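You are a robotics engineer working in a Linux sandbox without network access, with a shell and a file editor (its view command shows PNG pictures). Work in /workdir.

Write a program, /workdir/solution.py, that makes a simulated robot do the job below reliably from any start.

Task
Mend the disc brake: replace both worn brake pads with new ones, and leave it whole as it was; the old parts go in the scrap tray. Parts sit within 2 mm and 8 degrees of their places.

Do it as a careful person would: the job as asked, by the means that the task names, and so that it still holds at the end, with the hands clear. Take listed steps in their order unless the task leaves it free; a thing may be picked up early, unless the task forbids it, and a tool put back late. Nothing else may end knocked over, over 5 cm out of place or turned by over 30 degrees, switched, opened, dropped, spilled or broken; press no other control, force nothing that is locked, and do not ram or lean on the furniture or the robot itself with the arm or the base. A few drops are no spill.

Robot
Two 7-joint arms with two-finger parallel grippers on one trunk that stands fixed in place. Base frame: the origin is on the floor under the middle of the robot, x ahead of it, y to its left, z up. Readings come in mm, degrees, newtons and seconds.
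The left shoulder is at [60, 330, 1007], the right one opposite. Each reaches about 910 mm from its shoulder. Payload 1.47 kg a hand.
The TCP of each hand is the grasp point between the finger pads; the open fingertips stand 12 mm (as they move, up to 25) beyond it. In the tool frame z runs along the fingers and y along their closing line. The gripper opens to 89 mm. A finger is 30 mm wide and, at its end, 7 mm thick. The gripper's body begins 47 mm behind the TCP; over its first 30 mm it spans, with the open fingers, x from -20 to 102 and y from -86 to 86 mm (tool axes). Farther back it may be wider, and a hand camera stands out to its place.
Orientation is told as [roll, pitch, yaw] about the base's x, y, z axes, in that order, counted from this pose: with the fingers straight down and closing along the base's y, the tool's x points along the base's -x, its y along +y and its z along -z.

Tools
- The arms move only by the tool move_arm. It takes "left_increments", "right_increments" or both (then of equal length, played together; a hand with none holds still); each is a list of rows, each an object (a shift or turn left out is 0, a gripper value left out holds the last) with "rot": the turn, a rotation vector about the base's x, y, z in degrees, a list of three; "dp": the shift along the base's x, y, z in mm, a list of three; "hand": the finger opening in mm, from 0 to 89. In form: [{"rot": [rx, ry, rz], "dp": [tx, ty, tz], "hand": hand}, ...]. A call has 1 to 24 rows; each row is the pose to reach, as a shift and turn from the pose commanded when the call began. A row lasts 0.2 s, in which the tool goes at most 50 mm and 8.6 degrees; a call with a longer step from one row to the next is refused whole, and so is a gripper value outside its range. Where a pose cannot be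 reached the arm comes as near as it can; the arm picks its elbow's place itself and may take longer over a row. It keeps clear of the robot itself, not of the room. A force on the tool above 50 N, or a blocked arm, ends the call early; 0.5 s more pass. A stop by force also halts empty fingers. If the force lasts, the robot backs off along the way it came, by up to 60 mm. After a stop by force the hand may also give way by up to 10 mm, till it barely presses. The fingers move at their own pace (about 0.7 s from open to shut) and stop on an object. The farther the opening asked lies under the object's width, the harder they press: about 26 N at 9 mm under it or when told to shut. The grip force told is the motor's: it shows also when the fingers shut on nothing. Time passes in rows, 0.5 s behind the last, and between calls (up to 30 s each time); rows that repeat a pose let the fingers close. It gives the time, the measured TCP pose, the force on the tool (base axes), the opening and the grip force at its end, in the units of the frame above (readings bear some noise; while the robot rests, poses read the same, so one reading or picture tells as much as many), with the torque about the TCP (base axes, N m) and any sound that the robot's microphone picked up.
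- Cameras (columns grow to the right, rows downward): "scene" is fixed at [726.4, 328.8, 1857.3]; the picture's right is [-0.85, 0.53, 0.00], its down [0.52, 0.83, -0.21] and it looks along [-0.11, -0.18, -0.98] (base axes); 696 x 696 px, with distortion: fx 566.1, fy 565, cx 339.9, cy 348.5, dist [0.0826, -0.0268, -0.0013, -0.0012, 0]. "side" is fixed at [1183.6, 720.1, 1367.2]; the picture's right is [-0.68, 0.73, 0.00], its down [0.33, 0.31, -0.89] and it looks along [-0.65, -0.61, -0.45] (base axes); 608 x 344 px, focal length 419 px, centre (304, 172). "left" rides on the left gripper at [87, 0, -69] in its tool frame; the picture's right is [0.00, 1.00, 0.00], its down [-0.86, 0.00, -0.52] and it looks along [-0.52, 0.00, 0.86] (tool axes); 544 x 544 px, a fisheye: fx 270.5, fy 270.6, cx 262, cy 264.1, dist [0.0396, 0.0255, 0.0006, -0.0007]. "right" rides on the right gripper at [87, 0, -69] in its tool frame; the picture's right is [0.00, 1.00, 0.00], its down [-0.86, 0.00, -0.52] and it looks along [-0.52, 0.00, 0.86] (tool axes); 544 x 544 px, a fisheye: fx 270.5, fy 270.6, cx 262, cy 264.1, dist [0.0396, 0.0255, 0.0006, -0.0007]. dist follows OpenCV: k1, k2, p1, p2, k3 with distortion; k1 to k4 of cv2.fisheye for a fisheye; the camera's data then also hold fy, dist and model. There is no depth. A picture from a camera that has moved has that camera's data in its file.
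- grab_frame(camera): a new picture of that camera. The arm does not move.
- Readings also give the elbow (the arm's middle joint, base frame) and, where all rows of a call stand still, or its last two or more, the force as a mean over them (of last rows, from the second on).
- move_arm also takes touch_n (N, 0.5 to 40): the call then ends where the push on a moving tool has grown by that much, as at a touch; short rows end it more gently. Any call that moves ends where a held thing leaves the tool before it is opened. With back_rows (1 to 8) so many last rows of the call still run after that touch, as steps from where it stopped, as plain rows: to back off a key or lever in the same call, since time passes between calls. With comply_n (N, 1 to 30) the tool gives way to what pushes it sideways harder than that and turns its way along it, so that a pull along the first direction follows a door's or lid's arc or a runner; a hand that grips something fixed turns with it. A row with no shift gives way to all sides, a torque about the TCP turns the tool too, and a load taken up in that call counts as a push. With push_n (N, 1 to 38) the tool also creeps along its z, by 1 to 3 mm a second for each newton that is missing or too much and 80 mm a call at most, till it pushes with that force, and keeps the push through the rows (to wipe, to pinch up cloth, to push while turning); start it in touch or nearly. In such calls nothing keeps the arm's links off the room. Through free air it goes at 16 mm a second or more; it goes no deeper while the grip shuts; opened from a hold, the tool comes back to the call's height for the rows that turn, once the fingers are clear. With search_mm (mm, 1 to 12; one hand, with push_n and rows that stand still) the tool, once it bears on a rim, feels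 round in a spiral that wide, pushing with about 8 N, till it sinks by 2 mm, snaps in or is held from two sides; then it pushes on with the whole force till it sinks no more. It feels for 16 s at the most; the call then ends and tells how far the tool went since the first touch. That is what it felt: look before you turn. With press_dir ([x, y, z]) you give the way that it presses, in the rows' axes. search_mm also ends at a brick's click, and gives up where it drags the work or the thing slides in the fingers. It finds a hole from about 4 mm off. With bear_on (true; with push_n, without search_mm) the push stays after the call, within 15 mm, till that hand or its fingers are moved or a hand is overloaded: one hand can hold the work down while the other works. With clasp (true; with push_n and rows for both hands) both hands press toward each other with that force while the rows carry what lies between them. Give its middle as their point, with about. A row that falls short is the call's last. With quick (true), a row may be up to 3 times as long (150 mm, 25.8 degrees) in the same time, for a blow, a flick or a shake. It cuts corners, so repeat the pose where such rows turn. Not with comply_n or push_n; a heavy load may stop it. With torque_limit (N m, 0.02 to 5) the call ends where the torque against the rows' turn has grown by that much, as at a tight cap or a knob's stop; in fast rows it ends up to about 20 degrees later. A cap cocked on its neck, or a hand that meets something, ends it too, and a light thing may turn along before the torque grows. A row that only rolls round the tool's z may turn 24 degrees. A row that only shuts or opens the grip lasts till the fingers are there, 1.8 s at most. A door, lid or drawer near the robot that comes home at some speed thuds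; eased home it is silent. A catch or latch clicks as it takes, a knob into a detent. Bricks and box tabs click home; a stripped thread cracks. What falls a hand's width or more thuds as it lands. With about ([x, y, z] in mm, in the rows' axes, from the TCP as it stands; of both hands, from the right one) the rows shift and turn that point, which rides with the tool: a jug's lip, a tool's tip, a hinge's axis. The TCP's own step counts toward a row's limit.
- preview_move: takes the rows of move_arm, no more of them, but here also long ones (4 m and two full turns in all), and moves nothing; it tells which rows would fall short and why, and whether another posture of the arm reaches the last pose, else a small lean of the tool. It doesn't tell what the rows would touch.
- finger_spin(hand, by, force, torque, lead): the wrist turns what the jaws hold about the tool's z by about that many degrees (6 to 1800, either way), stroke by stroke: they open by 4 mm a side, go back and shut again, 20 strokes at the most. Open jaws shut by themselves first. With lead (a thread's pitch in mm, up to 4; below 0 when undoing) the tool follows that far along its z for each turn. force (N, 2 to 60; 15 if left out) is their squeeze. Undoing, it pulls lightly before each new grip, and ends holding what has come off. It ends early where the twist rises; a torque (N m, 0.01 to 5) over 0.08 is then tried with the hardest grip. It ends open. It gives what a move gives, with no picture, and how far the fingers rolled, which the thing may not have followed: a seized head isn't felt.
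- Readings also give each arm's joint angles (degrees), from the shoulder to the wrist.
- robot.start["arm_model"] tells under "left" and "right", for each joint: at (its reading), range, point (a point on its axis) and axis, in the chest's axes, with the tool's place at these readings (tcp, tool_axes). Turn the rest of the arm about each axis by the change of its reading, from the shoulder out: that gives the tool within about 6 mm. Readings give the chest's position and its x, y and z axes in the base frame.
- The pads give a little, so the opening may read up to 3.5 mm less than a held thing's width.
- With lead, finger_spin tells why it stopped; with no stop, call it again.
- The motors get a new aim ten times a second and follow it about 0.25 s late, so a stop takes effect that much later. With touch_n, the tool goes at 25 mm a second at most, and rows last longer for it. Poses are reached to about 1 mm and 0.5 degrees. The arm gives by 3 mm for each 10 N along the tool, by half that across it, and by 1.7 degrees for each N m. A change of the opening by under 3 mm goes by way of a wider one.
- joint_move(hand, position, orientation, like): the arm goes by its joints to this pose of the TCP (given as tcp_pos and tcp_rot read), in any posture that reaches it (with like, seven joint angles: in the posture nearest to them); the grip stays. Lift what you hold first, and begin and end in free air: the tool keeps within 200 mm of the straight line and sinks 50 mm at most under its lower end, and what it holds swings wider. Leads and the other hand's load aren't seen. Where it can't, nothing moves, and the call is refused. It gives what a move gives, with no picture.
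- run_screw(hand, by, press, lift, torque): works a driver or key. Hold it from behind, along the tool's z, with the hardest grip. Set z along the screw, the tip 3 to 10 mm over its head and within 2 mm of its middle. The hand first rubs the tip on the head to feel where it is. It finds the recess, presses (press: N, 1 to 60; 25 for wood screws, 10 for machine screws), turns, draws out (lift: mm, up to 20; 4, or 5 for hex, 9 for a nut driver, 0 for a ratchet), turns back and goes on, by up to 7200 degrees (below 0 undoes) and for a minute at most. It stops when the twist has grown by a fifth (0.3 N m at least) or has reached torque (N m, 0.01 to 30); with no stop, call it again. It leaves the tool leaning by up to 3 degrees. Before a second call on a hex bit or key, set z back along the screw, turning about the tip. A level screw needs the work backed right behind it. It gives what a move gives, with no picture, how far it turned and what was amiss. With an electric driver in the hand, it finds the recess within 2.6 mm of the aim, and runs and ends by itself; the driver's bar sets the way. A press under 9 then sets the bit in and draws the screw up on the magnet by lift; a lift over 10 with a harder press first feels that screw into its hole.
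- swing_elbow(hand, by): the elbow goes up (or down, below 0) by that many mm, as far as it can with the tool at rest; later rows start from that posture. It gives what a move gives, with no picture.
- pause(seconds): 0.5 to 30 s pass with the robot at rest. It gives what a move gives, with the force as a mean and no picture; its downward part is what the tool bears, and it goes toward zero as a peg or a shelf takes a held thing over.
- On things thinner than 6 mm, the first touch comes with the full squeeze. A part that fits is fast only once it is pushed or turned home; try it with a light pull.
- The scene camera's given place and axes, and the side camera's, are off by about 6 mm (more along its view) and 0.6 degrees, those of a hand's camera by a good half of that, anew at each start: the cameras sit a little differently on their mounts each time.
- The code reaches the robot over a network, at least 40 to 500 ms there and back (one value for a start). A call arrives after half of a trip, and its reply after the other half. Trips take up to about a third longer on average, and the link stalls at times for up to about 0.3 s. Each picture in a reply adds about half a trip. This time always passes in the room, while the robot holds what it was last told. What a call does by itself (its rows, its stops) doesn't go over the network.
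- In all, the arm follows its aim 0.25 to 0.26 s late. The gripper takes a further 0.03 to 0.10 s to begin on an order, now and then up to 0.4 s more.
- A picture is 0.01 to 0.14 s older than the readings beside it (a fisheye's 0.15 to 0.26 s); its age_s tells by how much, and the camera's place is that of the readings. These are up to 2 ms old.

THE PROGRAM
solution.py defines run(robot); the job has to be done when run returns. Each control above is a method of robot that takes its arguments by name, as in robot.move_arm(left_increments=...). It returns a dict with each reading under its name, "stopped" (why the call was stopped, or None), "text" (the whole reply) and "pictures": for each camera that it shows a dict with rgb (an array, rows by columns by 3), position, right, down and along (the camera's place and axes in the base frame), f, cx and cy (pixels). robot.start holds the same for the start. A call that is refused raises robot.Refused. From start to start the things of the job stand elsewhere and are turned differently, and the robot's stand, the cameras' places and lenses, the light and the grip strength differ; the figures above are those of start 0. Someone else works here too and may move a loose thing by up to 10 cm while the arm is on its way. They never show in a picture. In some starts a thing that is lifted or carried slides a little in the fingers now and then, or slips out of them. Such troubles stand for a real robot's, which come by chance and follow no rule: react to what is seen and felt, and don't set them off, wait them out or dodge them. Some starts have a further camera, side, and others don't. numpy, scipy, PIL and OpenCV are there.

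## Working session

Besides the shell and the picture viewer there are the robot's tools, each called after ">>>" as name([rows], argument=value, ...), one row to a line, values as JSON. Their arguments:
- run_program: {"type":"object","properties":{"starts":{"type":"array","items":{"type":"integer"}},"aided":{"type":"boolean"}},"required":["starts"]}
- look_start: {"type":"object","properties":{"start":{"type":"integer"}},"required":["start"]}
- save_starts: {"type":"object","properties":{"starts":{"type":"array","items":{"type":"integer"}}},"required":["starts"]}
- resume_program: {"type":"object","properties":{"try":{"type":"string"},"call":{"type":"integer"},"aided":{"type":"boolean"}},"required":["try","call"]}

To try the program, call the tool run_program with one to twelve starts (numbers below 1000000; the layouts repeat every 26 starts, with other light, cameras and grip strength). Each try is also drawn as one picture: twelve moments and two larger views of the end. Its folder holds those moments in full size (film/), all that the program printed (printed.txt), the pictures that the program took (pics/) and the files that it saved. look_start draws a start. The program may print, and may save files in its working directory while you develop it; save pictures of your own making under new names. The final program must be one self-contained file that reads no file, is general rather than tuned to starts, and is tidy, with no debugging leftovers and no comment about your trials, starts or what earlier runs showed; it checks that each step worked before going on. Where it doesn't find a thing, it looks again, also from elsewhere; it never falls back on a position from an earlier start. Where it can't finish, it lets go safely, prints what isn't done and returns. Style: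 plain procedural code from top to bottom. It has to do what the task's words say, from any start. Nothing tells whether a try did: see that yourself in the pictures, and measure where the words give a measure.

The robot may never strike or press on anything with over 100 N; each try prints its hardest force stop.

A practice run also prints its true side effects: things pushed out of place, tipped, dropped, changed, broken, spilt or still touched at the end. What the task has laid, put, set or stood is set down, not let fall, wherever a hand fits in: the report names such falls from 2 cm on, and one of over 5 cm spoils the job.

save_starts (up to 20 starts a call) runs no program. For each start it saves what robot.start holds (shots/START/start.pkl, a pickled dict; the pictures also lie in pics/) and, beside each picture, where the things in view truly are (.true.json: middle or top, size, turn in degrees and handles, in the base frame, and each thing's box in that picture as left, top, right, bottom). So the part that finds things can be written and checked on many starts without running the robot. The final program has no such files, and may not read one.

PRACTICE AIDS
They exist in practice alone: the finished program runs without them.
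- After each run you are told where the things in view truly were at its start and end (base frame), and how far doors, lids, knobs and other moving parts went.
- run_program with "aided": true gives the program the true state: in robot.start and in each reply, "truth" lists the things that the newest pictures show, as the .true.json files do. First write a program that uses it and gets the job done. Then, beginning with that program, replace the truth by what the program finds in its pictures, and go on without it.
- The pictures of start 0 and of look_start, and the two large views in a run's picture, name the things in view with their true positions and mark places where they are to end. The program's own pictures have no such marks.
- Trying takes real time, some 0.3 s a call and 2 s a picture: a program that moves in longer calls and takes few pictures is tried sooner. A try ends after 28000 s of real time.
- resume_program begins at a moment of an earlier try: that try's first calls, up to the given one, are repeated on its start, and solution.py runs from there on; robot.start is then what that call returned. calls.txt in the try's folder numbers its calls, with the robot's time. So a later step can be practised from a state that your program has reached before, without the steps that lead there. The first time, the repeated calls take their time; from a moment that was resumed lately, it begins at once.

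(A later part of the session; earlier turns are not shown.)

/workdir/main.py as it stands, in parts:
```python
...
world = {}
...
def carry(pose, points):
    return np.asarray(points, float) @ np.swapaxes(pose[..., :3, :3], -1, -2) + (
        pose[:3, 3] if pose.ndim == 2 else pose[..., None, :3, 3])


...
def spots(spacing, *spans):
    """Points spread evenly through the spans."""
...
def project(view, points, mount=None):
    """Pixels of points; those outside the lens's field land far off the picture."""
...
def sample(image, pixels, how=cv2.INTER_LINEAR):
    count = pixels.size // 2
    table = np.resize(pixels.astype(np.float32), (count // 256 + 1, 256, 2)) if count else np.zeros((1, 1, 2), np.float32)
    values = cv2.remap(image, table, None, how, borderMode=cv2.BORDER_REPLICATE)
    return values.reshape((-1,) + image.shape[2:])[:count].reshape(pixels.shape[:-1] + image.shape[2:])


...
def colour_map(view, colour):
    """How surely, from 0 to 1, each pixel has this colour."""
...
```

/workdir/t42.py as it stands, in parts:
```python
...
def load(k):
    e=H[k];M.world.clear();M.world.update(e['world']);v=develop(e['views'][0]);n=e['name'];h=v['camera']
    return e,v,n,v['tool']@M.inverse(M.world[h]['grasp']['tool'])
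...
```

```bash
cd /workdir; cat t28.py; cat dev.py | head -80; python3 t28.py 030_start131 | head -60
```

```text
from dev import *
import sys
run=sys.argv[1]; sel=[int(a) for a in sys.argv[2:]]
ims=[]
if not sel:
    L=pickle.load(open(glob.glob(f'runs/{run}/log.pkl')[0],'rb'))
    print(' | '.join('%d %s %s %.2f t%.0f'%(i,e['kind'],e['name'],e['quality'],e['world']['readings']['t']) for i,e in enumerate(L['log'])));sys.exit()
for i in sel:
    e=entry(run,i)
    for v in e['views']:
        n=e['name'];P=e['pose'];c=M.carry(P,M.middle_of(n)+(8*M.X if n=='pin' else 0))
        b=M.placed(P,M.PARTS[n]['looks']);w=[]
        if e['kind']=='hold':
            h=v['camera'];P0=v['tool']@M.inverse(M.world[h]['grasp']['tool']);w=[M.placed(P0,M.part_boxes(n))]
        v2=dict(v);cm=M.colour_map(v,M.PARTS[n]['colour']);v2['rgb']=np.uint8(np.stack([cm*255,v['free']*80,v['free']*80],-1))
        o=M.surroundings([n])
        ims.append(np.vstack([closeup(v,c,75,320,boxes=[b],others=o,text='%d %s'%(i,e['kind'])),closeup(v2,c,75,320,boxes=[b],others=o,wires=w,gamma=1)]))
save('v/a.png',grid(ims,min(5,len(ims))))
import lib, numpy as np, cv2, itertools
from lib import start, frame_true, save, grid, loadpic
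np.set_printoptions(precision=2,suppress=True,linewidth=200)
def wire(im,c,boxes,col,scale=1,off=(0,0)):
    for b in boxes:
        for ax in range(3):
            for s in itertools.product((-1,1),repeat=2):
                w=np.zeros((8,3));w[:,ax]=np.linspace(-1,1,8);w[:,[a for a in range(3) if a!=ax]]=s
                P=(w*b[3,:3])@b[:3,:3].T+b[:3,3]
                if ((P-c['position'])@c['along']).min()<10: continue
                uv=(lib.project(c,P)+.5)*scale-.5+off
                if np.abs(uv).max()<5000: cv2.polylines(im,[np.int32(uv*8)],False,col,1,cv2.LINE_AA,3)
import main as M
def oldview(path,tool=None,opening=89):
    c=loadpic(path); cam=c.get('camera') or path.split('_')[-1][:-4]
    g=M.shift(*c['position']); g[:3,:3]=M.Rotation.from_matrix(np.stack([c['right'],c['down'],c['along']],1)).as_matrix()
    t=g@M.inverse(CAM)
    M.tool_pose=lambda h:t; M.opening_of=lambda h:opening
    return M.make_view(cam,c)
CAM=M.shift(87.,0,-69); CAM[:3,:3]=M.Rotation.from_matrix(np.array([[0,1,0],[-0.856,0,-0.517],[-0.517,0,0.856]]).T).as_matrix()
def asdict(v):
    e=M.eye_pose(v); c=dict(v); c['position']=e[:3,3]; c['right'],c['down'],c['along']=e[:3,:3].T; return c
def closeup(v,target,mm=70,size=480,boxes=(),others=None,gamma=0.6,wires=(),text=None):
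    c=asdict(v); target=np.array(target,float); d=np.linalg.norm(c['position']-target)
    w=lib.virt(c,target,-c['down'],size*d/mm,(size,size)); im=(255*(w['rgb']/255.)**gamma).astype(np.uint8)
    for b in boxes:
        i,wh,ax=M.outer_edges(b); P=M.box_points(b,i,wh)
        P=P[M.outline(v,b,P,b[i,:3,ax],M.join() if others is None else others)[0]]
        for u in lib.project(w,P) if len(P) else []:
            if abs(u).max()<5000: cv2.circle(im,(int(u[0]*8),int(u[1]*8)),int(8*size/400),(255,255,0),-1,cv2.LINE_AA,3)
    for b in wires: wire(im,w,b,(0,255,0))
    if text: cv2.putText(im,text,(3,16),0,0.5,(255,255,255),1,cv2.LINE_AA)
    return im
def boot(s):
    st=start(s);W=M.world;W.clear();W['readings']=st;W['bench']=820.
    chest=M.shift(*st['chest position']);chest[:3,:3]=np.array(st['chest axes']).T;W['chest']=chest
    for h in M.HANDS: W[h]=M.build_arm(st['arm_model'][h],chest)
    return st
def yawof(T): return np.degrees(np.arctan2(T[1,0],T[0,0]))
def wrap(a,p=360): return (a+p/2)%p-p/2
def alltruth(s):
    d={}
    for k in (s%26,s%26+26):
        if k<46:
            for n,v in frame_true(k)[2].items():
                if len(v)>len(d.get(n,[])): d[n]=v
    return d
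import pickle, glob
def loadlog(run):
    L=pickle.load(open(glob.glob(f'/workdir/runs/{run}/log.pkl')[0],'rb'))
    M.world.clear();M.world.update(L['world'])
    for k,vs in L.items():
        if k in('world','truth'): continue
        for v in vs: M.develop(v) if hasattr(M,'develop') else v.update(tone=16*np.sqrt(v['rgb'].astype(np.float32)),log=np.log(cv2.GaussianBlur(v['rgb'].astype(np.float32),(0,0),0.7)+8))
    return L
def truebrake(s):
    O,a,d=frame_true(s%26); return M.shift(*O,820.)@M.turn(M.Z,a)
def logof(s): return loadlog(('013' if s in(0,2,3,4,5,6,7,8,9,10) else '014' if s<18 else '015')+'_start%d'%s)
def truepads(L): return [t for t in L['truth'] if t['name']=='new brake pad'][:2]
def fullworld(s):
    L=logof(s);W=M.world;W['parts']={};rack=W['rack'];M.set_brake(W['brake']);W['rack']=rack
    R={**pickle.load(open('/workdir/p0.pkl','rb')),**pickle.load(open('/workdir/p1.pkl','rb'))}
    for i,n in enumerate(M.NEW_PADS): W['parts'][n]=R[s,i]
    for h in M.HANDS: W[h]['holds']=None;W[h]['links']=M.build_arm(start(s)['arm_model'][h],W['chest'])['links']
    W['hand']=L['cal'][0]['camera'];W['survey']=L['over'][1:]+L['cal']
    return L
    
def gdesc(name,g):
    gr=M.PARTS[name]['grips'];T=g['tool']
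    ks=[k for k in range(len(gr)) if abs(2*gr[k,3,1]-g['width'])<.01]
    k=min(ks,key=lambda k:np.linalg.norm(M.carry(M.inverse(T),gr[k,:3,3])-[0,0,20]))
    G=M.inverse(np.vstack([gr[k,:3],[0,0,0,1]]))@T;c=M.inverse(G)[:3,3]
    return 'g%d th%d%s b%.0f a%.0f'%(k,round(np.degrees(np.arctan2(-G[0,2],-G[2,2]))),'f' if G[1,1]<0 else '',M.tip_length(g['width'])-c[2],c[0])
def truefurniture(L):
    W=M.world
    for t in L['truth']:
        if t['name']=='scrap tray': W['tray']=M.shift(*t['centre'][:2],820.)@M.turn(M.Z,t['yaw'])
def stripped():
    W=M.world
    for n in M.WORN_PADS: W['parts'].pop(n)
0 locate first new pad 0.59 t63 | 1 locate first new pad 1.11 t63 | 2 locate second new pad 1.03 t84 | 3 shows first new pad 0.78 t104 | 4 hold first new pad 0.97 t117 | 5 locate first new pad 1.00 t139 | 6 shows first new pad 0.91 t149 | 7 hold first new pad 1.09 t165 | 8 locate first new pad 1.05 t199 | 9 hold pin 0.97 t219 | 10 locate pin 1.04 t242 | 11 hold spacer 1.25 t271 | 12 locate spacer 1.12 t296 | 13 hold first worn pad 1.45 t321 | 14 locate first worn pad 1.35 t344 | 15 locate second worn pad 1.62 t388 | 16 shows second worn pad 0.96 t400 | 17 locate second worn pad 0.42 t427 | 18 locate second worn pad 0.41 t427 | 19 locate second worn pad 0.42 t427 | 20 locate second worn pad 0.41 t427 | 21 shows second worn pad 0.58 t442 | 22 locate second worn pad 0.38 t466 | 23 locate second worn pad 0.38 t466 | 24 locate second worn pad 0.40 t466 | 25 locate second worn pad 0.42 t466 | 26 shows second worn pad 0.68 t483 | 27 locate second worn pad 1.63 t508 | 28 shows second worn pad 0.95 t541 | 29 hold second worn pad 0.99 t555 | 30 locate second worn pad 0.29 t580 | 31 locate second worn pad 0.27 t580 | 32 locate second worn pad 0.33 t580 | 33 locate second worn pad 0.32 t580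 | 34 locate second worn pad 0.32 t614 | 35 locate second worn pad 0.32 t614 | 36 locate second worn pad 0.34 t614 | 37 locate second worn pad 0.40 t614 | 38 shows second worn pad 0.75 t628 | 39 locate second worn pad 0.31 t649 | 40 locate second worn pad 0.29 t649 | 41 locate second worn pad 0.29 t649 | 42 locate second worn pad 0.32 t649 | 43 locate second worn pad 0.35 t683 | 44 locate second worn pad 0.33 t683 | 45 locate second worn pad 0.33 t683 | 46 locate second worn pad 0.33 t683 | 47 shows second worn pad 0.59 t699 | 48 locate second worn pad 0.30 t723 | 49 locate second worn pad 0.20 t723 | 50 locate second worn pad 0.29 t723 | 51 locate second worn pad 0.24 t723 | 52 locate second worn pad 0.33 t755 | 53 locate second worn pad 0.34 t755 | 54 locate second worn pad 0.27 t755 | 55 locate second worn pad 0.30 t755 | 56 shows second worn pad 0.65 t769 | 57 locate second worn pad 0.28 t794 | 58 locate second worn pad 0.27 t794 | 59 locate second worn pad 0.28 t794 | 60 locate second worn pad 0.28 t794 | 61 locate second worn pad 0.36 t827 | 62 locate second worn pad 0.39 t827 | 63 locate second worn pad 0.32 t827 | 64 locate second worn pad 0.36 t827 | 65 locate second worn pad 0.50 t846 | 66 locate second worn pad 0.51 t846 | 67 locate second worn pad 0.31 t846 | 68 locate second worn pad 0.31 t846 | 69 shows second worn pad 0.64 t860 | 70 locate second worn pad 0.33 t885 | 71 locate second worn pad 0.26 t885 | 72 locate second worn pad 0.31 t885 | 73 locate second worn pad 0.25 t885 | 74 locate second worn pad 0.34 t917 | 75 locate second worn pad 0.36 t917 | 76 locate second worn pad 0.34 t917 | 77 locate second worn pad 0.21 t917 | 78 shows second worn pad 0.58 t931 | 79 locate second worn pad 0.53 t956 | 80 locate second worn pad 0.53 t956 | 81 locate second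 worn pad 0.53 t956 | 82 locate second worn pad 0.53 t956 | 83 shows second worn pad 0.56 t969 | 84 locate second worn pad 0.52 t994 | 85 locate second worn pad 0.52 t994 | 86 locate second worn pad 0.54 t994 | 87 locate second worn pad 0.52 t994 | 88 shows second worn pad 0.57 t1007 | 89 locate second worn pad 0.51 t1032 | 90 locate second worn pad 0.50 t1032 | 91 locate second worn pad 0.55 t1032 | 92 locate second worn pad 0.55 t1032 | 93 shows second worn pad 0.56 t1048 | 94 locate second worn pad 0.46 t1071 | 95 locate second worn pad 0.43 t1071 | 96 locate second worn pad 0.48 t1071 | 97 locate second worn pad 0.47 t1071 | 98 shows second worn pad 0.73 t1084 | 99 locate second worn pad 0.39 t1109 | 100 locate second worn pad 0.39 t1109 | 101 locate second worn pad 0.42 t1109 | 102 locate second worn pad 0.45 t1109 | 103 shows second worn pad 0.52 t1122 | 104 locate second worn pad 0.34 t1145 | 105 locate second worn pad 0.30 t1145 | 106 locate second worn pad 0.34 t1145 | 107 locate second worn pad 0.27 t1145 | 108 locate second worn pad 0.28 t1164 | 109 locate second worn pad 0.28 t1164 | 110 locate second worn pad 0.42 t1164 | 111 locate second worn pad 0.42 t1164 | 112 shows second worn pad 0.76 t1181 | 113 locate second worn pad 0.53 t1207 | 114 locate second worn pad 0.50 t1207 | 115 locate second worn pad 0.23 t1207 | 116 locate second worn pad 0.25 t1207 | 117 shows second worn pad 0.80 t1221 | 118 locate second worn pad 0.34 t1240 | 119 locate second worn pad 0.56 t1240 | 120 locate second worn pad 0.34 t1240 | 121 locate second worn pad 0.34 t1240 | 122 shows second worn pad 0.68 t1252 | 123 locate second worn pad 0.52 t1277 | 124 locate second worn pad 0.52 t1277 | 125 locate second worn pad 0.49 t1277 | 126 locate second worn pad 0.51 t1277 | 127 shows second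 worn pad 0.78 t1290 | 128 locate second worn pad 0.34 t1312 | 129 locate second worn pad 0.32 t1312 | 130 locate second worn pad 0.34 t1312 | 131 locate second worn pad 0.36 t1312 | 132 shows second worn pad 0.69 t1325 | 133 locate second worn pad 0.27 t1350 | 134 locate second worn pad 0.28 t1350 | 135 locate second worn pad 0.30 t1350 | 136 locate second worn pad 0.24 t1350 | 137 locate second worn pad 0.29 t1382 | 138 locate second worn pad 0.27 t1382 | 139 locate second worn pad 0.30 t1382 | 140 locate second worn pad 0.26 t1382 | 141 locate second worn pad 0.32 t1403 | 142 locate second worn pad 0.33 t1403 | 143 locate second worn pad 0.28 t1403 | 144 locate second worn pad 0.20 t1403 | 145 shows second worn pad 0.71 t1417 | 146 locate second worn pad 0.40 t1443 | 147 locate second worn pad 0.31 t1443 | 148 locate second worn pad 0.40 t1443 | 149 locate second worn pad 0.36 t1443 | 150 shows second worn pad 0.82 t1456 | 151 locate second worn pad 0.36 t1480 | 152 locate second worn pad 0.29 t1480 | 153 locate second worn pad 0.28 t1480 | 154 locate second worn pad 0.28 t1480 | 155 locate second worn pad 0.38 t1499 | 156 locate second worn pad 0.37 t1499 | 157 locate second worn pad 0.35 t1499 | 158 locate second worn pad 0.39 t1499 | 159 shows second worn pad 0.50 t1512 | 160 locate second worn pad 0.36 t1532 | 161 locate second worn pad 0.36 t1532 | 162 locate second worn pad 0.36 t1532 | 163 locate second worn pad 0.37 t1532 | 164 shows second worn pad 0.54 t1544 | 165 locate second worn pad 0.39 t1564 | 166 locate second worn pad 0.54 t1564 | 167 locate second worn pad 0.41 t1564 | 168 locate second worn pad 0.41 t1564 | 169 shows second worn pad 0.68 t1581 | 170 locate second worn pad 0.28 t1604 | 171 locate second worn pad 0.28 t1604 | 172 locate second worn pad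 0.28 t1604 | 173 locate second worn pad 0.27 t1604 | 174 locate second worn pad 0.52 t1635 | 175 locate second worn pad 0.50 t1635 | 176 locate second worn pad 0.49 t1635 | 177 locate second worn pad 0.39 t1635 | 178 shows second worn pad 0.68 t1651 | 179 locate second worn pad 0.28 t1674 | 180 locate second worn pad 0.33 t1674 | 181 locate second worn pad 0.31 t1674 | 182 locate second worn pad 0.29 t1674 | 183 locate second worn pad 0.32 t1732 | 184 locate second worn pad 0.27 t1732 | 185 locate second worn pad 0.34 t1732 | 186 locate second worn pad 0.31 t1732 | 187 shows second worn pad 0.65 t1747 | 188 locate second worn pad 0.28 t1767 | 189 locate second worn pad 0.28 t1767 | 190 locate second worn pad 0.29 t1767 | 191 locate second worn pad 0.40 t1767 | 192 shows second worn pad 0.66 t1781 | 193 locate second worn pad 0.32 t1805 | 194 locate second worn pad 0.28 t1805 | 195 locate second worn pad 0.35 t1805 | 196 locate second worn pad 0.32 t1805
```

```bash
cd /workdir; python3 t28.py 030_start131 17 27 32; cp v/a.png v/b.png; python3 t28.py 030_start131 65 80 119
```

```text
(no output)
```

View /workdir/v/b.png

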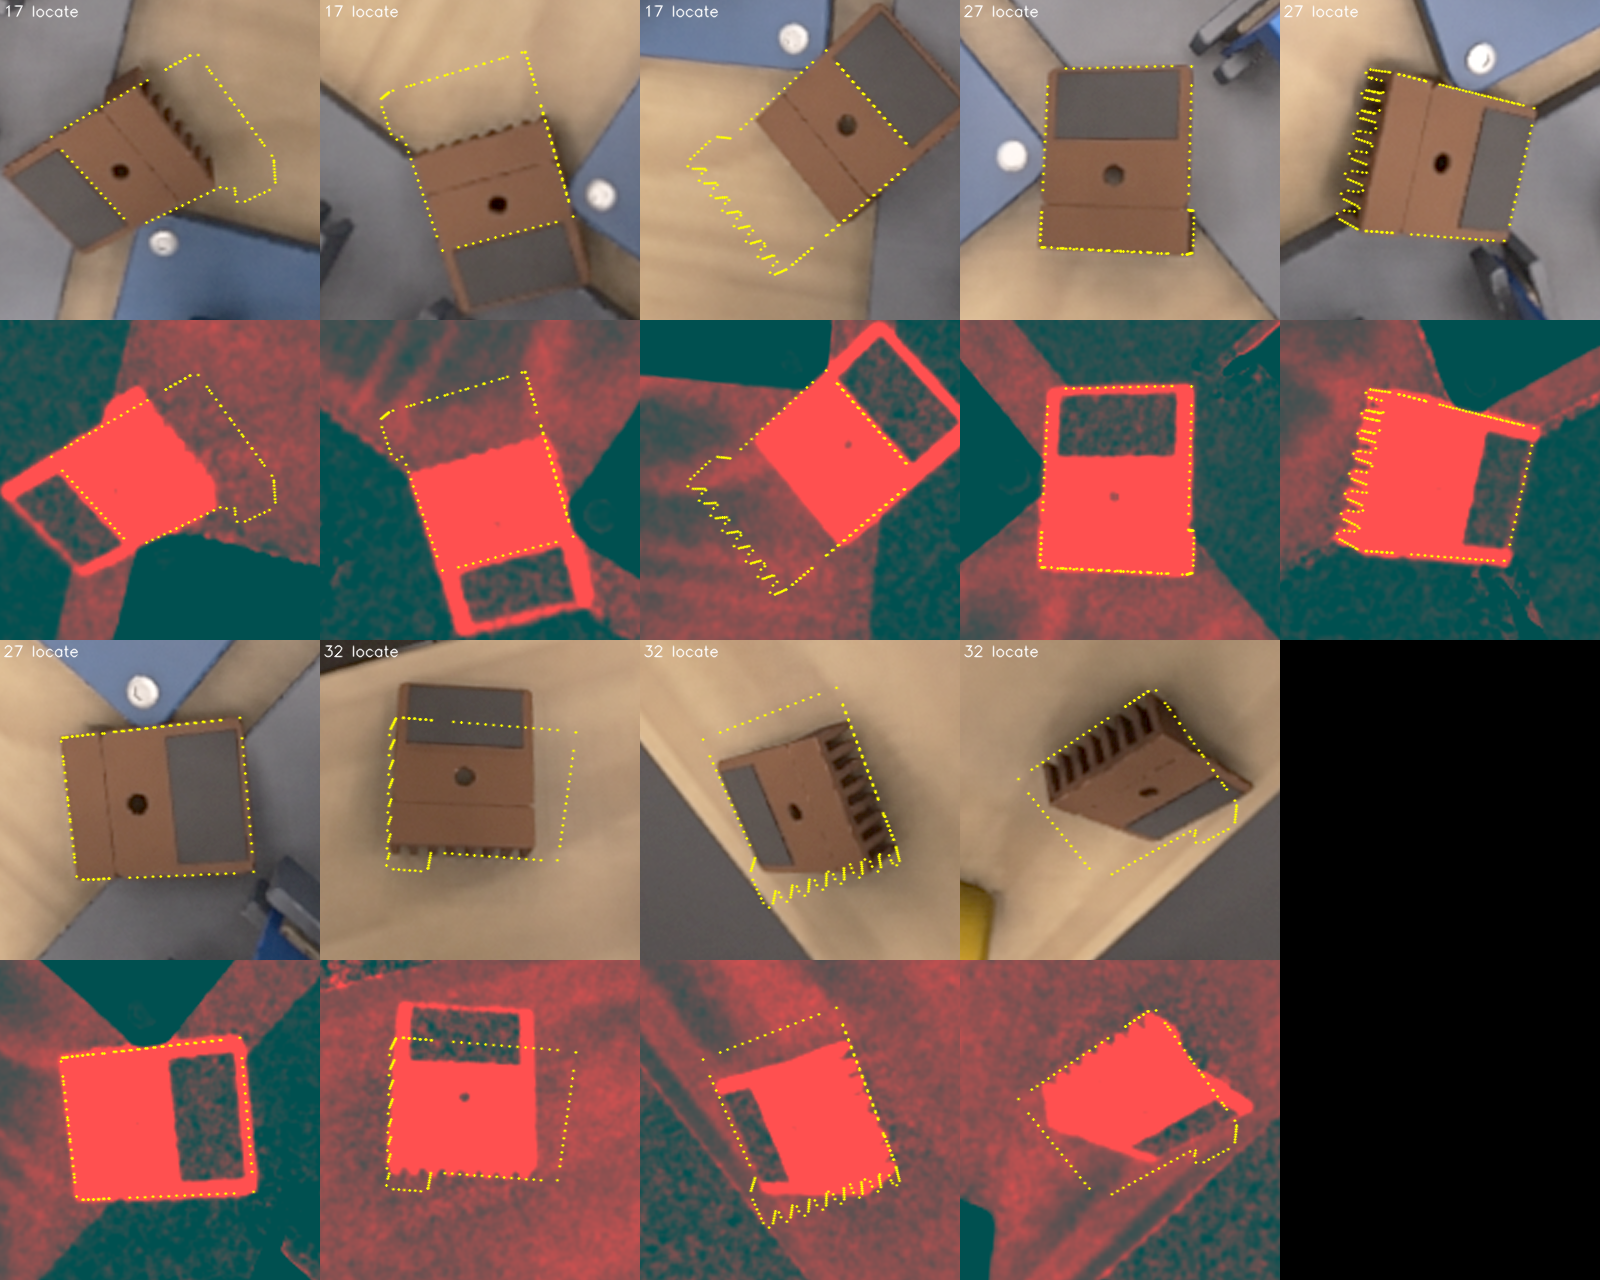

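```bash
cd /workdir; sed -n 80,120p dev.py; cat > t60.py <<'E'
from dev import *
import sys
def leads(v):
    r,g,b=np.moveaxis(v['log'],2,0)
    return r-g,g-b,2*(r-g-.12)-.9*(g-b)
for run in sorted(glob.glob('runs/0[23][089]_start*')):
    if run[5:8] not in('028','029','030'): continue
    run=run[5:]
    L=pickle.load(open(f'runs/{run}/log.pkl','rb'))
    out=[]
    for i,e in enumerate(L['log']):
        if e['kind']=='locate' and 'worn' in e['name'] and e['quality']>0.9:
            M.world.clear();M.world.update(e['world'])
            for v in e['views']:
                v['log']=np.log(cv2.GaussianBlur(v['rgb'].astype(np.float32),(0,0),0.7)+8)
                rg,gb,ld=leads(v);w=(M.colour_map(v,'wood')>.5)&(v['free']>0)
                pts=M.carry(e['pose'],M.spots(2,(0.8,0.8,-13,13,19,31)));px=M.project(v,pts)
                p=M.sample(ld,px)
                out.append([w.mean(),np.median(rg[w]),np.median(gb[w]),np.median(ld[w]),np.percentile(ld[w],95),np.median(M.sample(rg,px)),np.median(M.sample(gb,px)),np.percentile(p,20),np.median(p)])
    if out: print(run,len(out),np.median(out,0),np.min(out,0)[[0,-1]])
    del L
E
OMP_NUM_THREADS=1 python3 t60.py
```

```text
    for n in M.WORN_PADS: W['parts'].pop(n)
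    for n in ('pin','spacer'): W['parts'][n]=M.fixture_seats(n,'rack')[0]['pose']

def develop(v):
    v=dict(v);v.update(tone=16*np.sqrt(v['rgb'].astype(np.float32)),log=np.log(cv2.GaussianBlur(v['rgb'].astype(np.float32),(0,0),0.7)+8));return v
def entry(run,i):
    L=pickle.load(open(glob.glob(f'/workdir/runs/{run}/log.pkl')[0],'rb'));e=L['log'][i]
    M.world.clear();M.world.update(e['world']);M.world['survey']=[develop(v) for v in L['survey']]
    e['views']=[develop(v) for v in e['views']];return e
028_start109 6 [ 0.3   0.23  0.4  -0.15 -0.06  0.46  0.4   0.29  0.32] [0.24 0.3 ]
028_start115 6 [ 0.31  0.21  0.36 -0.16 -0.08  0.43  0.38  0.25  0.29] [0.18 0.28]
028_start116 6 [ 0.17  0.15  0.23 -0.16 -0.08  0.38  0.24  0.26  0.3 ] [0.14 0.28]
028_start117 6 [ 0.24  0.2   0.32 -0.12 -0.04  0.42  0.31  0.29  0.33] [0.22 0.31]
028_start118 6 [ 0.32  0.21  0.37 -0.15 -0.08  0.43  0.37  0.27  0.3 ] [0.19 0.29]
028_start119 6 [ 0.3   0.22  0.35 -0.1  -0.03  0.45  0.36  0.31  0.34] [0.19 0.33]
028_start120 6 [ 0.33  0.24  0.35 -0.09 -0.02  0.46  0.37  0.32  0.35] [0.29 0.34]
028_start121 6 [ 0.28  0.19  0.28 -0.12 -0.04  0.41  0.27  0.31  0.34] [0.22 0.31]
028_start123 3 [ 0.31  0.22  0.4  -0.16 -0.06  0.45  0.41  0.28  0.31] [0.31 0.31]
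028_start124 6 [ 0.31  0.24  0.36 -0.08 -0.02  0.46  0.37  0.31  0.35] [0.21 0.33]
028_start125 6 [ 0.28  0.19  0.35 -0.16 -0.07  0.43  0.35  0.28  0.3 ] [0.17 0.3 ]
028_start128 6 [ 0.26  0.26  0.39 -0.05  0.05  0.51  0.4   0.39  0.43] [0.2  0.42]
029_start104 6 [ 0.29  0.25  0.37 -0.06  0.02  0.48  0.38  0.35  0.38] [0.19 0.37]
029_start105 6 [ 0.3   0.19  0.3  -0.14 -0.06  0.41  0.31  0.28  0.31] [0.2 0.3]
029_start106 9 [ 0.26  0.23  0.33 -0.08  0.    0.47  0.34  0.36  0.38] [0.1  0.37]
029_start107 6 [ 0.34  0.2   0.29 -0.11 -0.04  0.43  0.32  0.31  0.34] [0.26 0.33]
029_start108 6 [ 0.22  0.19  0.3  -0.13 -0.07  0.43  0.33  0.3   0.34] [0.16 0.32]
029_start110 6 [ 0.3   0.23  0.32 -0.06  0.    0.46  0.34  0.34  0.38] [0.23 0.37]
029_start111 6 [ 0.29  0.16  0.3  -0.17 -0.08  0.4   0.3   0.24  0.28] [0.26 0.27]
029_start112 6 [ 0.4   0.17  0.35 -0.22 -0.11  0.43  0.38  0.23  0.28] [0.29 0.27]
029_start113 6 [0.33 0.32 0.38 0.03 0.1  0.57 0.44 0.47 0.5 ] [0.27 0.49]
029_start114 6 [ 0.34  0.25  0.38 -0.09 -0.01  0.49  0.4   0.34  0.38] [0.29 0.35]
029_start122 6 [ 0.25  0.19  0.36 -0.18 -0.01  0.48  0.37  0.37  0.4 ] [0.21 0.36]
029_start126 6 [ 0.29  0.26  0.37 -0.07 -0.01  0.47  0.41  0.3   0.35] [0.18 0.32]
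030_start127 6 [ 0.33  0.19  0.27 -0.1  -0.04  0.42  0.27  0.31  0.34] [0.25 0.33]
030_start129 3 [ 0.31  0.22  0.33 -0.1  -0.01  0.45  0.33  0.33  0.35] [0.29 0.35]
030_start130 6 [ 0.29  0.21  0.38 -0.16 -0.05  0.47  0.4   0.31  0.34] [0.2  0.32]
030_start131 9 [ 0.29  0.26  0.35 -0.03  0.04  0.51  0.37  0.42  0.45] [0.21 0.41]
030_start132 6 [ 0.51  0.15  0.26 -0.16 -0.03  0.52  0.47  0.34  0.37] [0.49 0.34]
030_start133 6 [ 0.38  0.21  0.35 -0.15 -0.07  0.45  0.37  0.29  0.32] [0.34 0.32]
030_start135 6 [ 0.25  0.2   0.33 -0.14 -0.04  0.44  0.32  0.33  0.35] [0.2  0.34]
030_start136 6 [ 0.3   0.21  0.33 -0.13 -0.06  0.42  0.33  0.27  0.3 ] [0.21 0.29]
030_start137 6 [ 0.35  0.2   0.38 -0.18 -0.05  0.46  0.4   0.29  0.33] [0.23 0.32]
030_start138 6 [ 0.39  0.16  0.32 -0.22 -0.15  0.39  0.34  0.2   0.24] [0.29 0.23]
030_start144 6 [ 0.28  0.2   0.3  -0.12 -0.02  0.44  0.3   0.34  0.36] [0.18 0.36]
```

```bash
cd /workdir; for s in 136 137; do echo == $s; grep -n "" runs/030_start$s/printed.txt | awk -F: '{print $0}' | grep -A14 "PLAN second worn pad" | cut -c1-190 | head -24; done; echo; grep -B8 -A12 "Setback" runs/030_start138/printed.txt | cut -c1-190 | head -70
```

```text
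== 136
21: 218.3 PLAN second worn pad -> tray right g0 th30f b8 a-4 [-115.     95.12    4.12] x[ 0.01 -0.5   0.87] z[-0.02  0.87  0.5 ] cpu3
22: 236.8    slide [-21.55   0.62 119.85] err [-0.21  0.62  0.13] F [ 0.  -0.7  1. ] w 33.8 27.7  
23: 249.5   hold second worn pad [ 0.3 -0.4  0.3 -0.2] lead [ 0.5 -0.3 -0.2] q1.51/1.53
24: 253.3    slide [-116.75  117.73   68.85] err [ -1.13 -11.57  16.85] F [ 0.  -0.1 -0.5] w 33.8 28.2 3 T
25: 258.1 Setback: the second worn pad did not go into its place
26: 259.7 PLAN second worn pad -> tray right g0 th30f b8 a-4 [-115.     95.12    4.12] x[ 0.01 -0.5   0.87] z[-0.02  0.87  0.5 ] cpu0
27: 261.9   hold second worn pad [ 0.  -0.3 -2.2 23.7] lead [ 0.4 -6.  13.7] q0.53/1.49
28:         applied 15.0
29: 261.9 Setback: the second worn pad has slid in the fingers
30: 264.3 PLAN second worn pad -> tray right g0 th54f b8 a-5 [-114.94   91.63    4.58] x[ 0.   -0.26  0.97] z[-0.02  0.97  0.26] cpu0
31: 266.6   hold second worn pad [ 0.4 -0.4 -0.4  0.5] lead [ 0.4 -0.3  0.8] q1.39/1.39
32: 272.3    slide [-115.36  127.43   36.95] err [ 0.23  0.03 15.37] F [-0.4  0.4 -0.5] w 33.8 27.7 2.5 T
33: 288.4   locate second worn pad [-114.34   90.84    4.81] x[-0.    0.02  1.  ] z[-0.03  1.   -0.02] q1.43 cpu2
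34: 288.4 PLAN first new pad -> bench right g0 th105f b4 a10 [-126.48   20.85    3.92] x[ 0.02 -0.08  1.  ] z[ 0.27 -0.96 -0.09] cpu7
35: 304.0   shows first new pad 0.85
36: 311.1    slide [  84.59 -151.19   28.05] err [ 1.17  0.6  -0.5 ] F [-1.4  0.2  0.5] w 34.2 28.1  
37: 320.8   hold first new pad [ 0.2 -0.   0.3 -2. ] lead [ 0. -0. -2.] q0.88/0.90
38: 326.5    slide [-114.53  -21.97   29.65] err [-0.   -0.01 16.8 ] F [0.  0.  0.4] w 34.2 28.1 2.5 T
39: 343.2   locate first new pad [-126.77   20.89    3.23] x[ 0.03 -0.08  1.  ] z[ 0.28 -0.96 -0.09] q1.14 cpu2
40: 343.2 PLAN first new pad -> rack right g0 th45f b4 a-10 [ -39.9  -125.06    8.3 ] x[-1.  0.  0.] z[0. 0. 1.] cpu0
41: 351.5   shows first new pad 0.92
42: 357.6    slide [-114.72  -24.57   27.55] err [-1.02 -0.53  0.16] F [ 0.1 -0.2  0.8] w 33.8 27.9  
43: 367.8   hold first new pad [-0.4 -0.1  0.1  1.6] lead [-0.5 -0.1 -0.1] q1.01/1.01
44: 372.1    slide [ -68.13 -124.92   66.85] err [-0.88  0.11 16.24] F [ 0.3  0.3 -0.7] w 33.8 27.7 3.5 T
== 137
34: 347.6 PLAN second worn pad -> tray right g0 th30f b8 a-4 [-115.18   94.95    4.12] x[ 0.01 -0.5   0.87] z[-0.01  0.87  0.5 ] cpu2
35: 366.6    slide [-22.04   0.45 120.29] err [-0.7   0.45  0.56] F [-0.6 -0.7  0.7] w 33.9 27.9  
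36: 379.8   hold second worn pad [ 0.3 -0.2  0.3 -0.3] lead [ 0.2 -0.3 -0.3] q1.36/1.38
37: 383.7    slide [-115.46  117.41   69.99] err [  0.21 -11.87  17.35] F [ 0.1 -0.   1.1] w 33.9 28.1 3 T
38: 388.7 Setback: the second worn pad did not go into its place
39: 390.5 PLAN second worn pad -> tray right g0 th30f b7 a-4 [-93.42  99.74   4.12] x[ 0.36 -0.35  0.87] z[-0.62  0.6   0.5 ] cpu0
40: 393.3   hold second worn pad [-0.1  0.2 -2.2 26.3] lead [ 4.6 -4.8 15.1] q0.46/1.15
41:         applied 16.5
42: 393.3 Setback: the second worn pad has slid in the fingers
43: 395.9 PLAN second worn pad -> tray right g0 th56f b8 a-5 [-115.18   94.95    4.12] x[ 0.01 -0.5   0.87] z[-0.01  0.87  0.5 ] cpu0
44: 398.7   hold second worn pad [-0.   0.2  0.  -0.4] lead [-0.2  0.2 -0.2] q1.33/1.33
45: 405.0    slide [-116.26  120.52   45.29] err [-0.71  0.1  15.22] F [-0.3  0.4  1.1] w 33.9 28.1 2.5 T
46: 421.7   locate second worn pad [-115.11   92.7     5.33] x[0.01 0.04 1.  ] z[-0.03  1.   -0.04] q1.15 cpu2
47: 421.7 PLAN first new pad -> bench right g0 th90f b4 a-7 [-63.67  32.55   3.92] x[-0.09 -0.01  1.  ] z[-0.99 -0.1  -0.09] cpu9
48: 438.1   shows first new pad 0.79
49: 444.6    slide [-91.62  28.7   27.29] err [ 0.49 -0.28 -0.38] F [-0.1 -0.2 -0.2] w 34.0 27.6  
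50: 455.0   hold first new pad [0.2 0.3 0.8 0.2] lead [ 0.3 -0.3 -0.7] q1.13/1.13
51: 461.4    slide [-95.72  29.4   27.29] err [ 0.45  0.08 15.  ] F [0.2 0.2 0.6] w 34.0 28.2 2.5 T
52: 478.6   locate first new pad [-62.87  32.62   3.72] x[-0.1  -0.01  0.99] z[-0.99 -0.09 -0.1 ] q1.09 cpu2
53: 478.6 PLAN first new pad -> rack right g0 th45f b4 a-10 [ -83.8 -125.1    8.3] x[-1. -0.  0.] z[0. 0. 1.] cpu1
54: 487.6   shows first new pad 0.90
55: 494.1    slide [-109.72   28.91   27.99] err [-0.2   0.71  0.59] F [ 0.4 -1.1 -0.1] w 34.1 27.6  
56: 505.3   hold first new pad [-0.2  0.2 -0.1  1. ] lead [-0.5  0.2 -0. ] q0.85/0.86
57: 512.3    slide [-112.12 -124.29   52.69] err [-0.44  0.83  2.11] F [-0.5 -0.5  1.1] w 34.1 27.5 3.5 T

 292.8   hold first new pad [ 0.2  0.1 -0.8 -0.2] lead [-0.  -0.1  0.8] q0.89/0.90
 298.4    slide [-102.64  -61.72   29.93] err [-0.84  0.28 14.78] F [ 0.4 -0.3 -0.4] w 10.2 19.9 2.5 T
 312.5   locate first new pad [-65.45 -38.01   3.7 ] x[-0.1   0.    0.99] z[-0.99 -0.1  -0.1 ] q1.08 cpu2
 312.5 PLAN first new pad -> rack left g0 th45f b4 a-10 [ -39.84 -125.02    8.3 ] x[-1. -0.  0.] z[0. 0. 1.] cpu0
CAL 31 30 0.14 [-3.82 -0.07 -1.19 -0.19  0.19  0.07 -0.26 -0.01 -0.01  0.   -0.   -0.   -0.  ]
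 354.6   shows first new pad 0.90
 360.3    slide [-111.51  -43.33   27.83] err [ 0.3  -0.54  0.43] F [ 0.7 -0.3 -0.4] w 34.0 19.8  
 363.9    slide [-113.11  -43.13   75.33] err [-1.3  -0.34 -0.07] F [-0.1 -0.  -0.5] w 21.6 0.0 10 stopped in row 8 (left hand): the held thing left the tool; the commanded pose is now the m
 365.9 Setback: the first new pad did not come away in the fingers
 380.3   locate first new pad [-56.41 -35.49   2.63] x[-0.03 -0.03  1.  ] z[-0.89 -0.45 -0.04] q1.08 cpu2
 380.3 PLAN first new pad -> rack left g0 th60 b4 a10 [ -39.84 -125.02    8.3 ] x[-1. -0.  0.] z[0. 0. 1.] cpu0
 387.7   shows first new pad 0.83
 393.5    slide [-92.59 -53.9   29.63] err [0.21 0.16 0.51] F [ 0.2 -0.3  0.1] w 34.0 20.5  
 397.6    slide [-93.39 -54.    77.93] err [-0.59  0.06  0.81] F [-0.6  0.3 -0.4] w 21.6 0.1 10 stopped in row 8 (left hand): the held thing left the tool; the commanded pose is now the meas
 399.6 Setback: the first new pad did not come away in the fingers
 414.4   locate first new pad [-74.12 -59.5    3.81] x[-0.09 -0.02  1.  ] z[-1.   -0.01 -0.09] q1.05 cpu2
 414.4 PLAN first new pad -> bench left g1 th90f b4 a0 [-129.    -10.69    3.92] x[-0.08  0.02  1.  ] z[-0.96  0.25 -0.09] cpu9
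 430.5   shows first new pad 0.92
 436.2    slide [-114.28  -60.03   28.23] err [-0.85 -0.02 -0.51] F [ 0.8 -0.1  0.3] w 10.1 19.3  
 441.9   hold first new pad [ 0.   0.3 -0.6 -0.7] lead [ 0.2 -0.1  0.6] q0.99/0.99
 445.3    slide [-167.87   -1.32   40.73] err [-0.18 -0.68  4.38] F [ 0.4 -1.2  0.5] w 10.1 20.2 3 T
 448.4 Setback: the first new pad did not go into its place
 450.0 PLAN first new pad -> bench left g1 th90f b4 a0 [-137.27  -19.79    3.92] x[-0.07  0.06  1.  ] z[-0.75  0.65 -0.09] cpu4
 456.1   hold first new pad [-0.1  0.3 -0.4 -0.7] lead [ 0.  -0.3  0.4] q0.93/0.93
 459.4    slide [-167.49    6.18   40.93] err [ 0.05 -0.14  4.58] F [-0.8  0.3  0.7] w 10.1 19.2 3 T
 462.4 Setback: the first new pad did not go into its place
 464.0 PLAN first new pad -> bench left g1 th90f b4 a0 [-75.94 -42.37   3.92] x[-0.09  0.01  1.  ] z[-0.99  0.12 -0.09] cpu4
 470.6   hold first new pad [-0.   0.3 -0.4 -0.5] lead [ 0.2 -0.1  0.4] q0.97/0.97
 476.4    slide [-115.82  -37.53   28.33] err [-0.86  0.26 14.92] F [0.9 0.  0.7] w 10.1 20.7 2.5 T
 492.8   locate first new pad [-77.17 -42.33   3.9 ] x[-0.1   0.01  1.  ] z[-0.99  0.12 -0.1 ] q1.12 cpu2
 492.8 PLAN first new pad -> rack left g0 th45f b4 a-10 [ -39.84 -125.02    8.3 ] x[-1. -0.  0.] z[0. 0. 1.] cpu0
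 500.7   shows first new pad 0.91
 506.4    slide [-123.12  -35.85   27.23] err [ 0.54  0.79 -0.16] F [0.5 0.8 0.7] w 34.1 19.6  
 516.2   hold first new pad [ 0.4 -0.1  0.4 -0. ] lead [ 0.  -0.1 -0.6] q0.95/0.95
 523.0    slide [ -67.08 -124.66   52.43] err [0.03 0.37 2.57] F [ 0.6  0.2 -0.3] w 34.1 20.0 3.5 T
 538.1   locate first new pad [ -38.96 -124.36    8.49] x[-1.   -0.   -0.06] z[-0.06  0.    1.  ] q1.11 cpu2
 538.1 PLAN first new pad -> brake left g0 th30f b8 a-10 [-4.2  0.  70. ] x[-1.  0.  0.] z[0. 0. 1.] cpu1
 551.0   shows first new pad 0.88
 556.8    slide [ -64.18 -124.35   54.53] err [ 0.04 -0.02  0.58] F [-1.4 -0.4  0.3] w 33.8 20.2  
 562.8   hold first new pad [-0.3 -0.   0.4 -0. ] lead [ 0.5 -0.  -0.2] q1.08/1.08
 573.0    slide [-26.88   0.31 120.33] err [0.04 0.31 6.08] F [-0.7 -0.3 -0.3] w 33.8 19.9 3.5 T
 581.3   shows first new pad 0.85
 581.3 PLAN second new pad -> rack left g0 th45f b4 a-10 [ -39.84 -125.02    8.3 ] x[-1. -0.  0.] z[0. 0. 1.] cpu0
 590.0   shows second new pad -1.00
 590.0 Setback: the second new pad is no longer where it was
 628.6   locate second new pad [-132.02   28.14    3.61] x[-0.06 -0.05  1.  ] z[-0.86 -0.51 -0.07] q1.06 cpu2
 628.6 PLAN second new pad -> rack left g0 th60 b4 a10 [ -39.84 -125.02    8.3 ] x[-1. -0.  0.] z[0. 0. 1.] cpu0
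 634.5   shows second new pad 0.88
 640.2    slide [-166.79    6.09   28.83] err [ 0.49 -1.13 -0.29] F [ 0.1  0.1 -0.1] w 33.6 20.4  
 649.4   hold second new pad [-0.4  0.2  0.3 -0.3] lead [-0.2 -0.2 -0.6] q0.95/1.04
 654.2    slide [ -67.08 -125.26   61.73] err [ 1.07 -0.23 17.14] F [0.7 0.2 1.1] w 33.6 19.8 3.5 T
 676.4   locate second new pad [ -39.06 -123.98    8.28] x[-1.   -0.   -0.06] z[-0.06  0.    1.  ] q1.12 cpu2
 676.4 PLAN second new pad -> brake right g0 th-15 b8 a7 [ 4.2  0.  70. ] x[1. 0. 0.] z[0. 0. 1.] cpu1
 689.8   shows second new pad 0.91
 695.6    slide [ -50.68 -123.83   63.43] err [-0.42  0.02  0.55] F [ 0.8 -0.7  0.1] w 34.1 19.6  
 703.9   hold second new pad [ 0.7 -0.1  0.7 -0.3] lead [-0.3 -0.1 -0.9] q0.81/0.81
 714.3    slide [ 12.82  -0.43 129.63] err [ 0.04 -0.43  6.7 ] F [-0.2 -0.1  0.3] w 34.1 20.4 3.5 T
```

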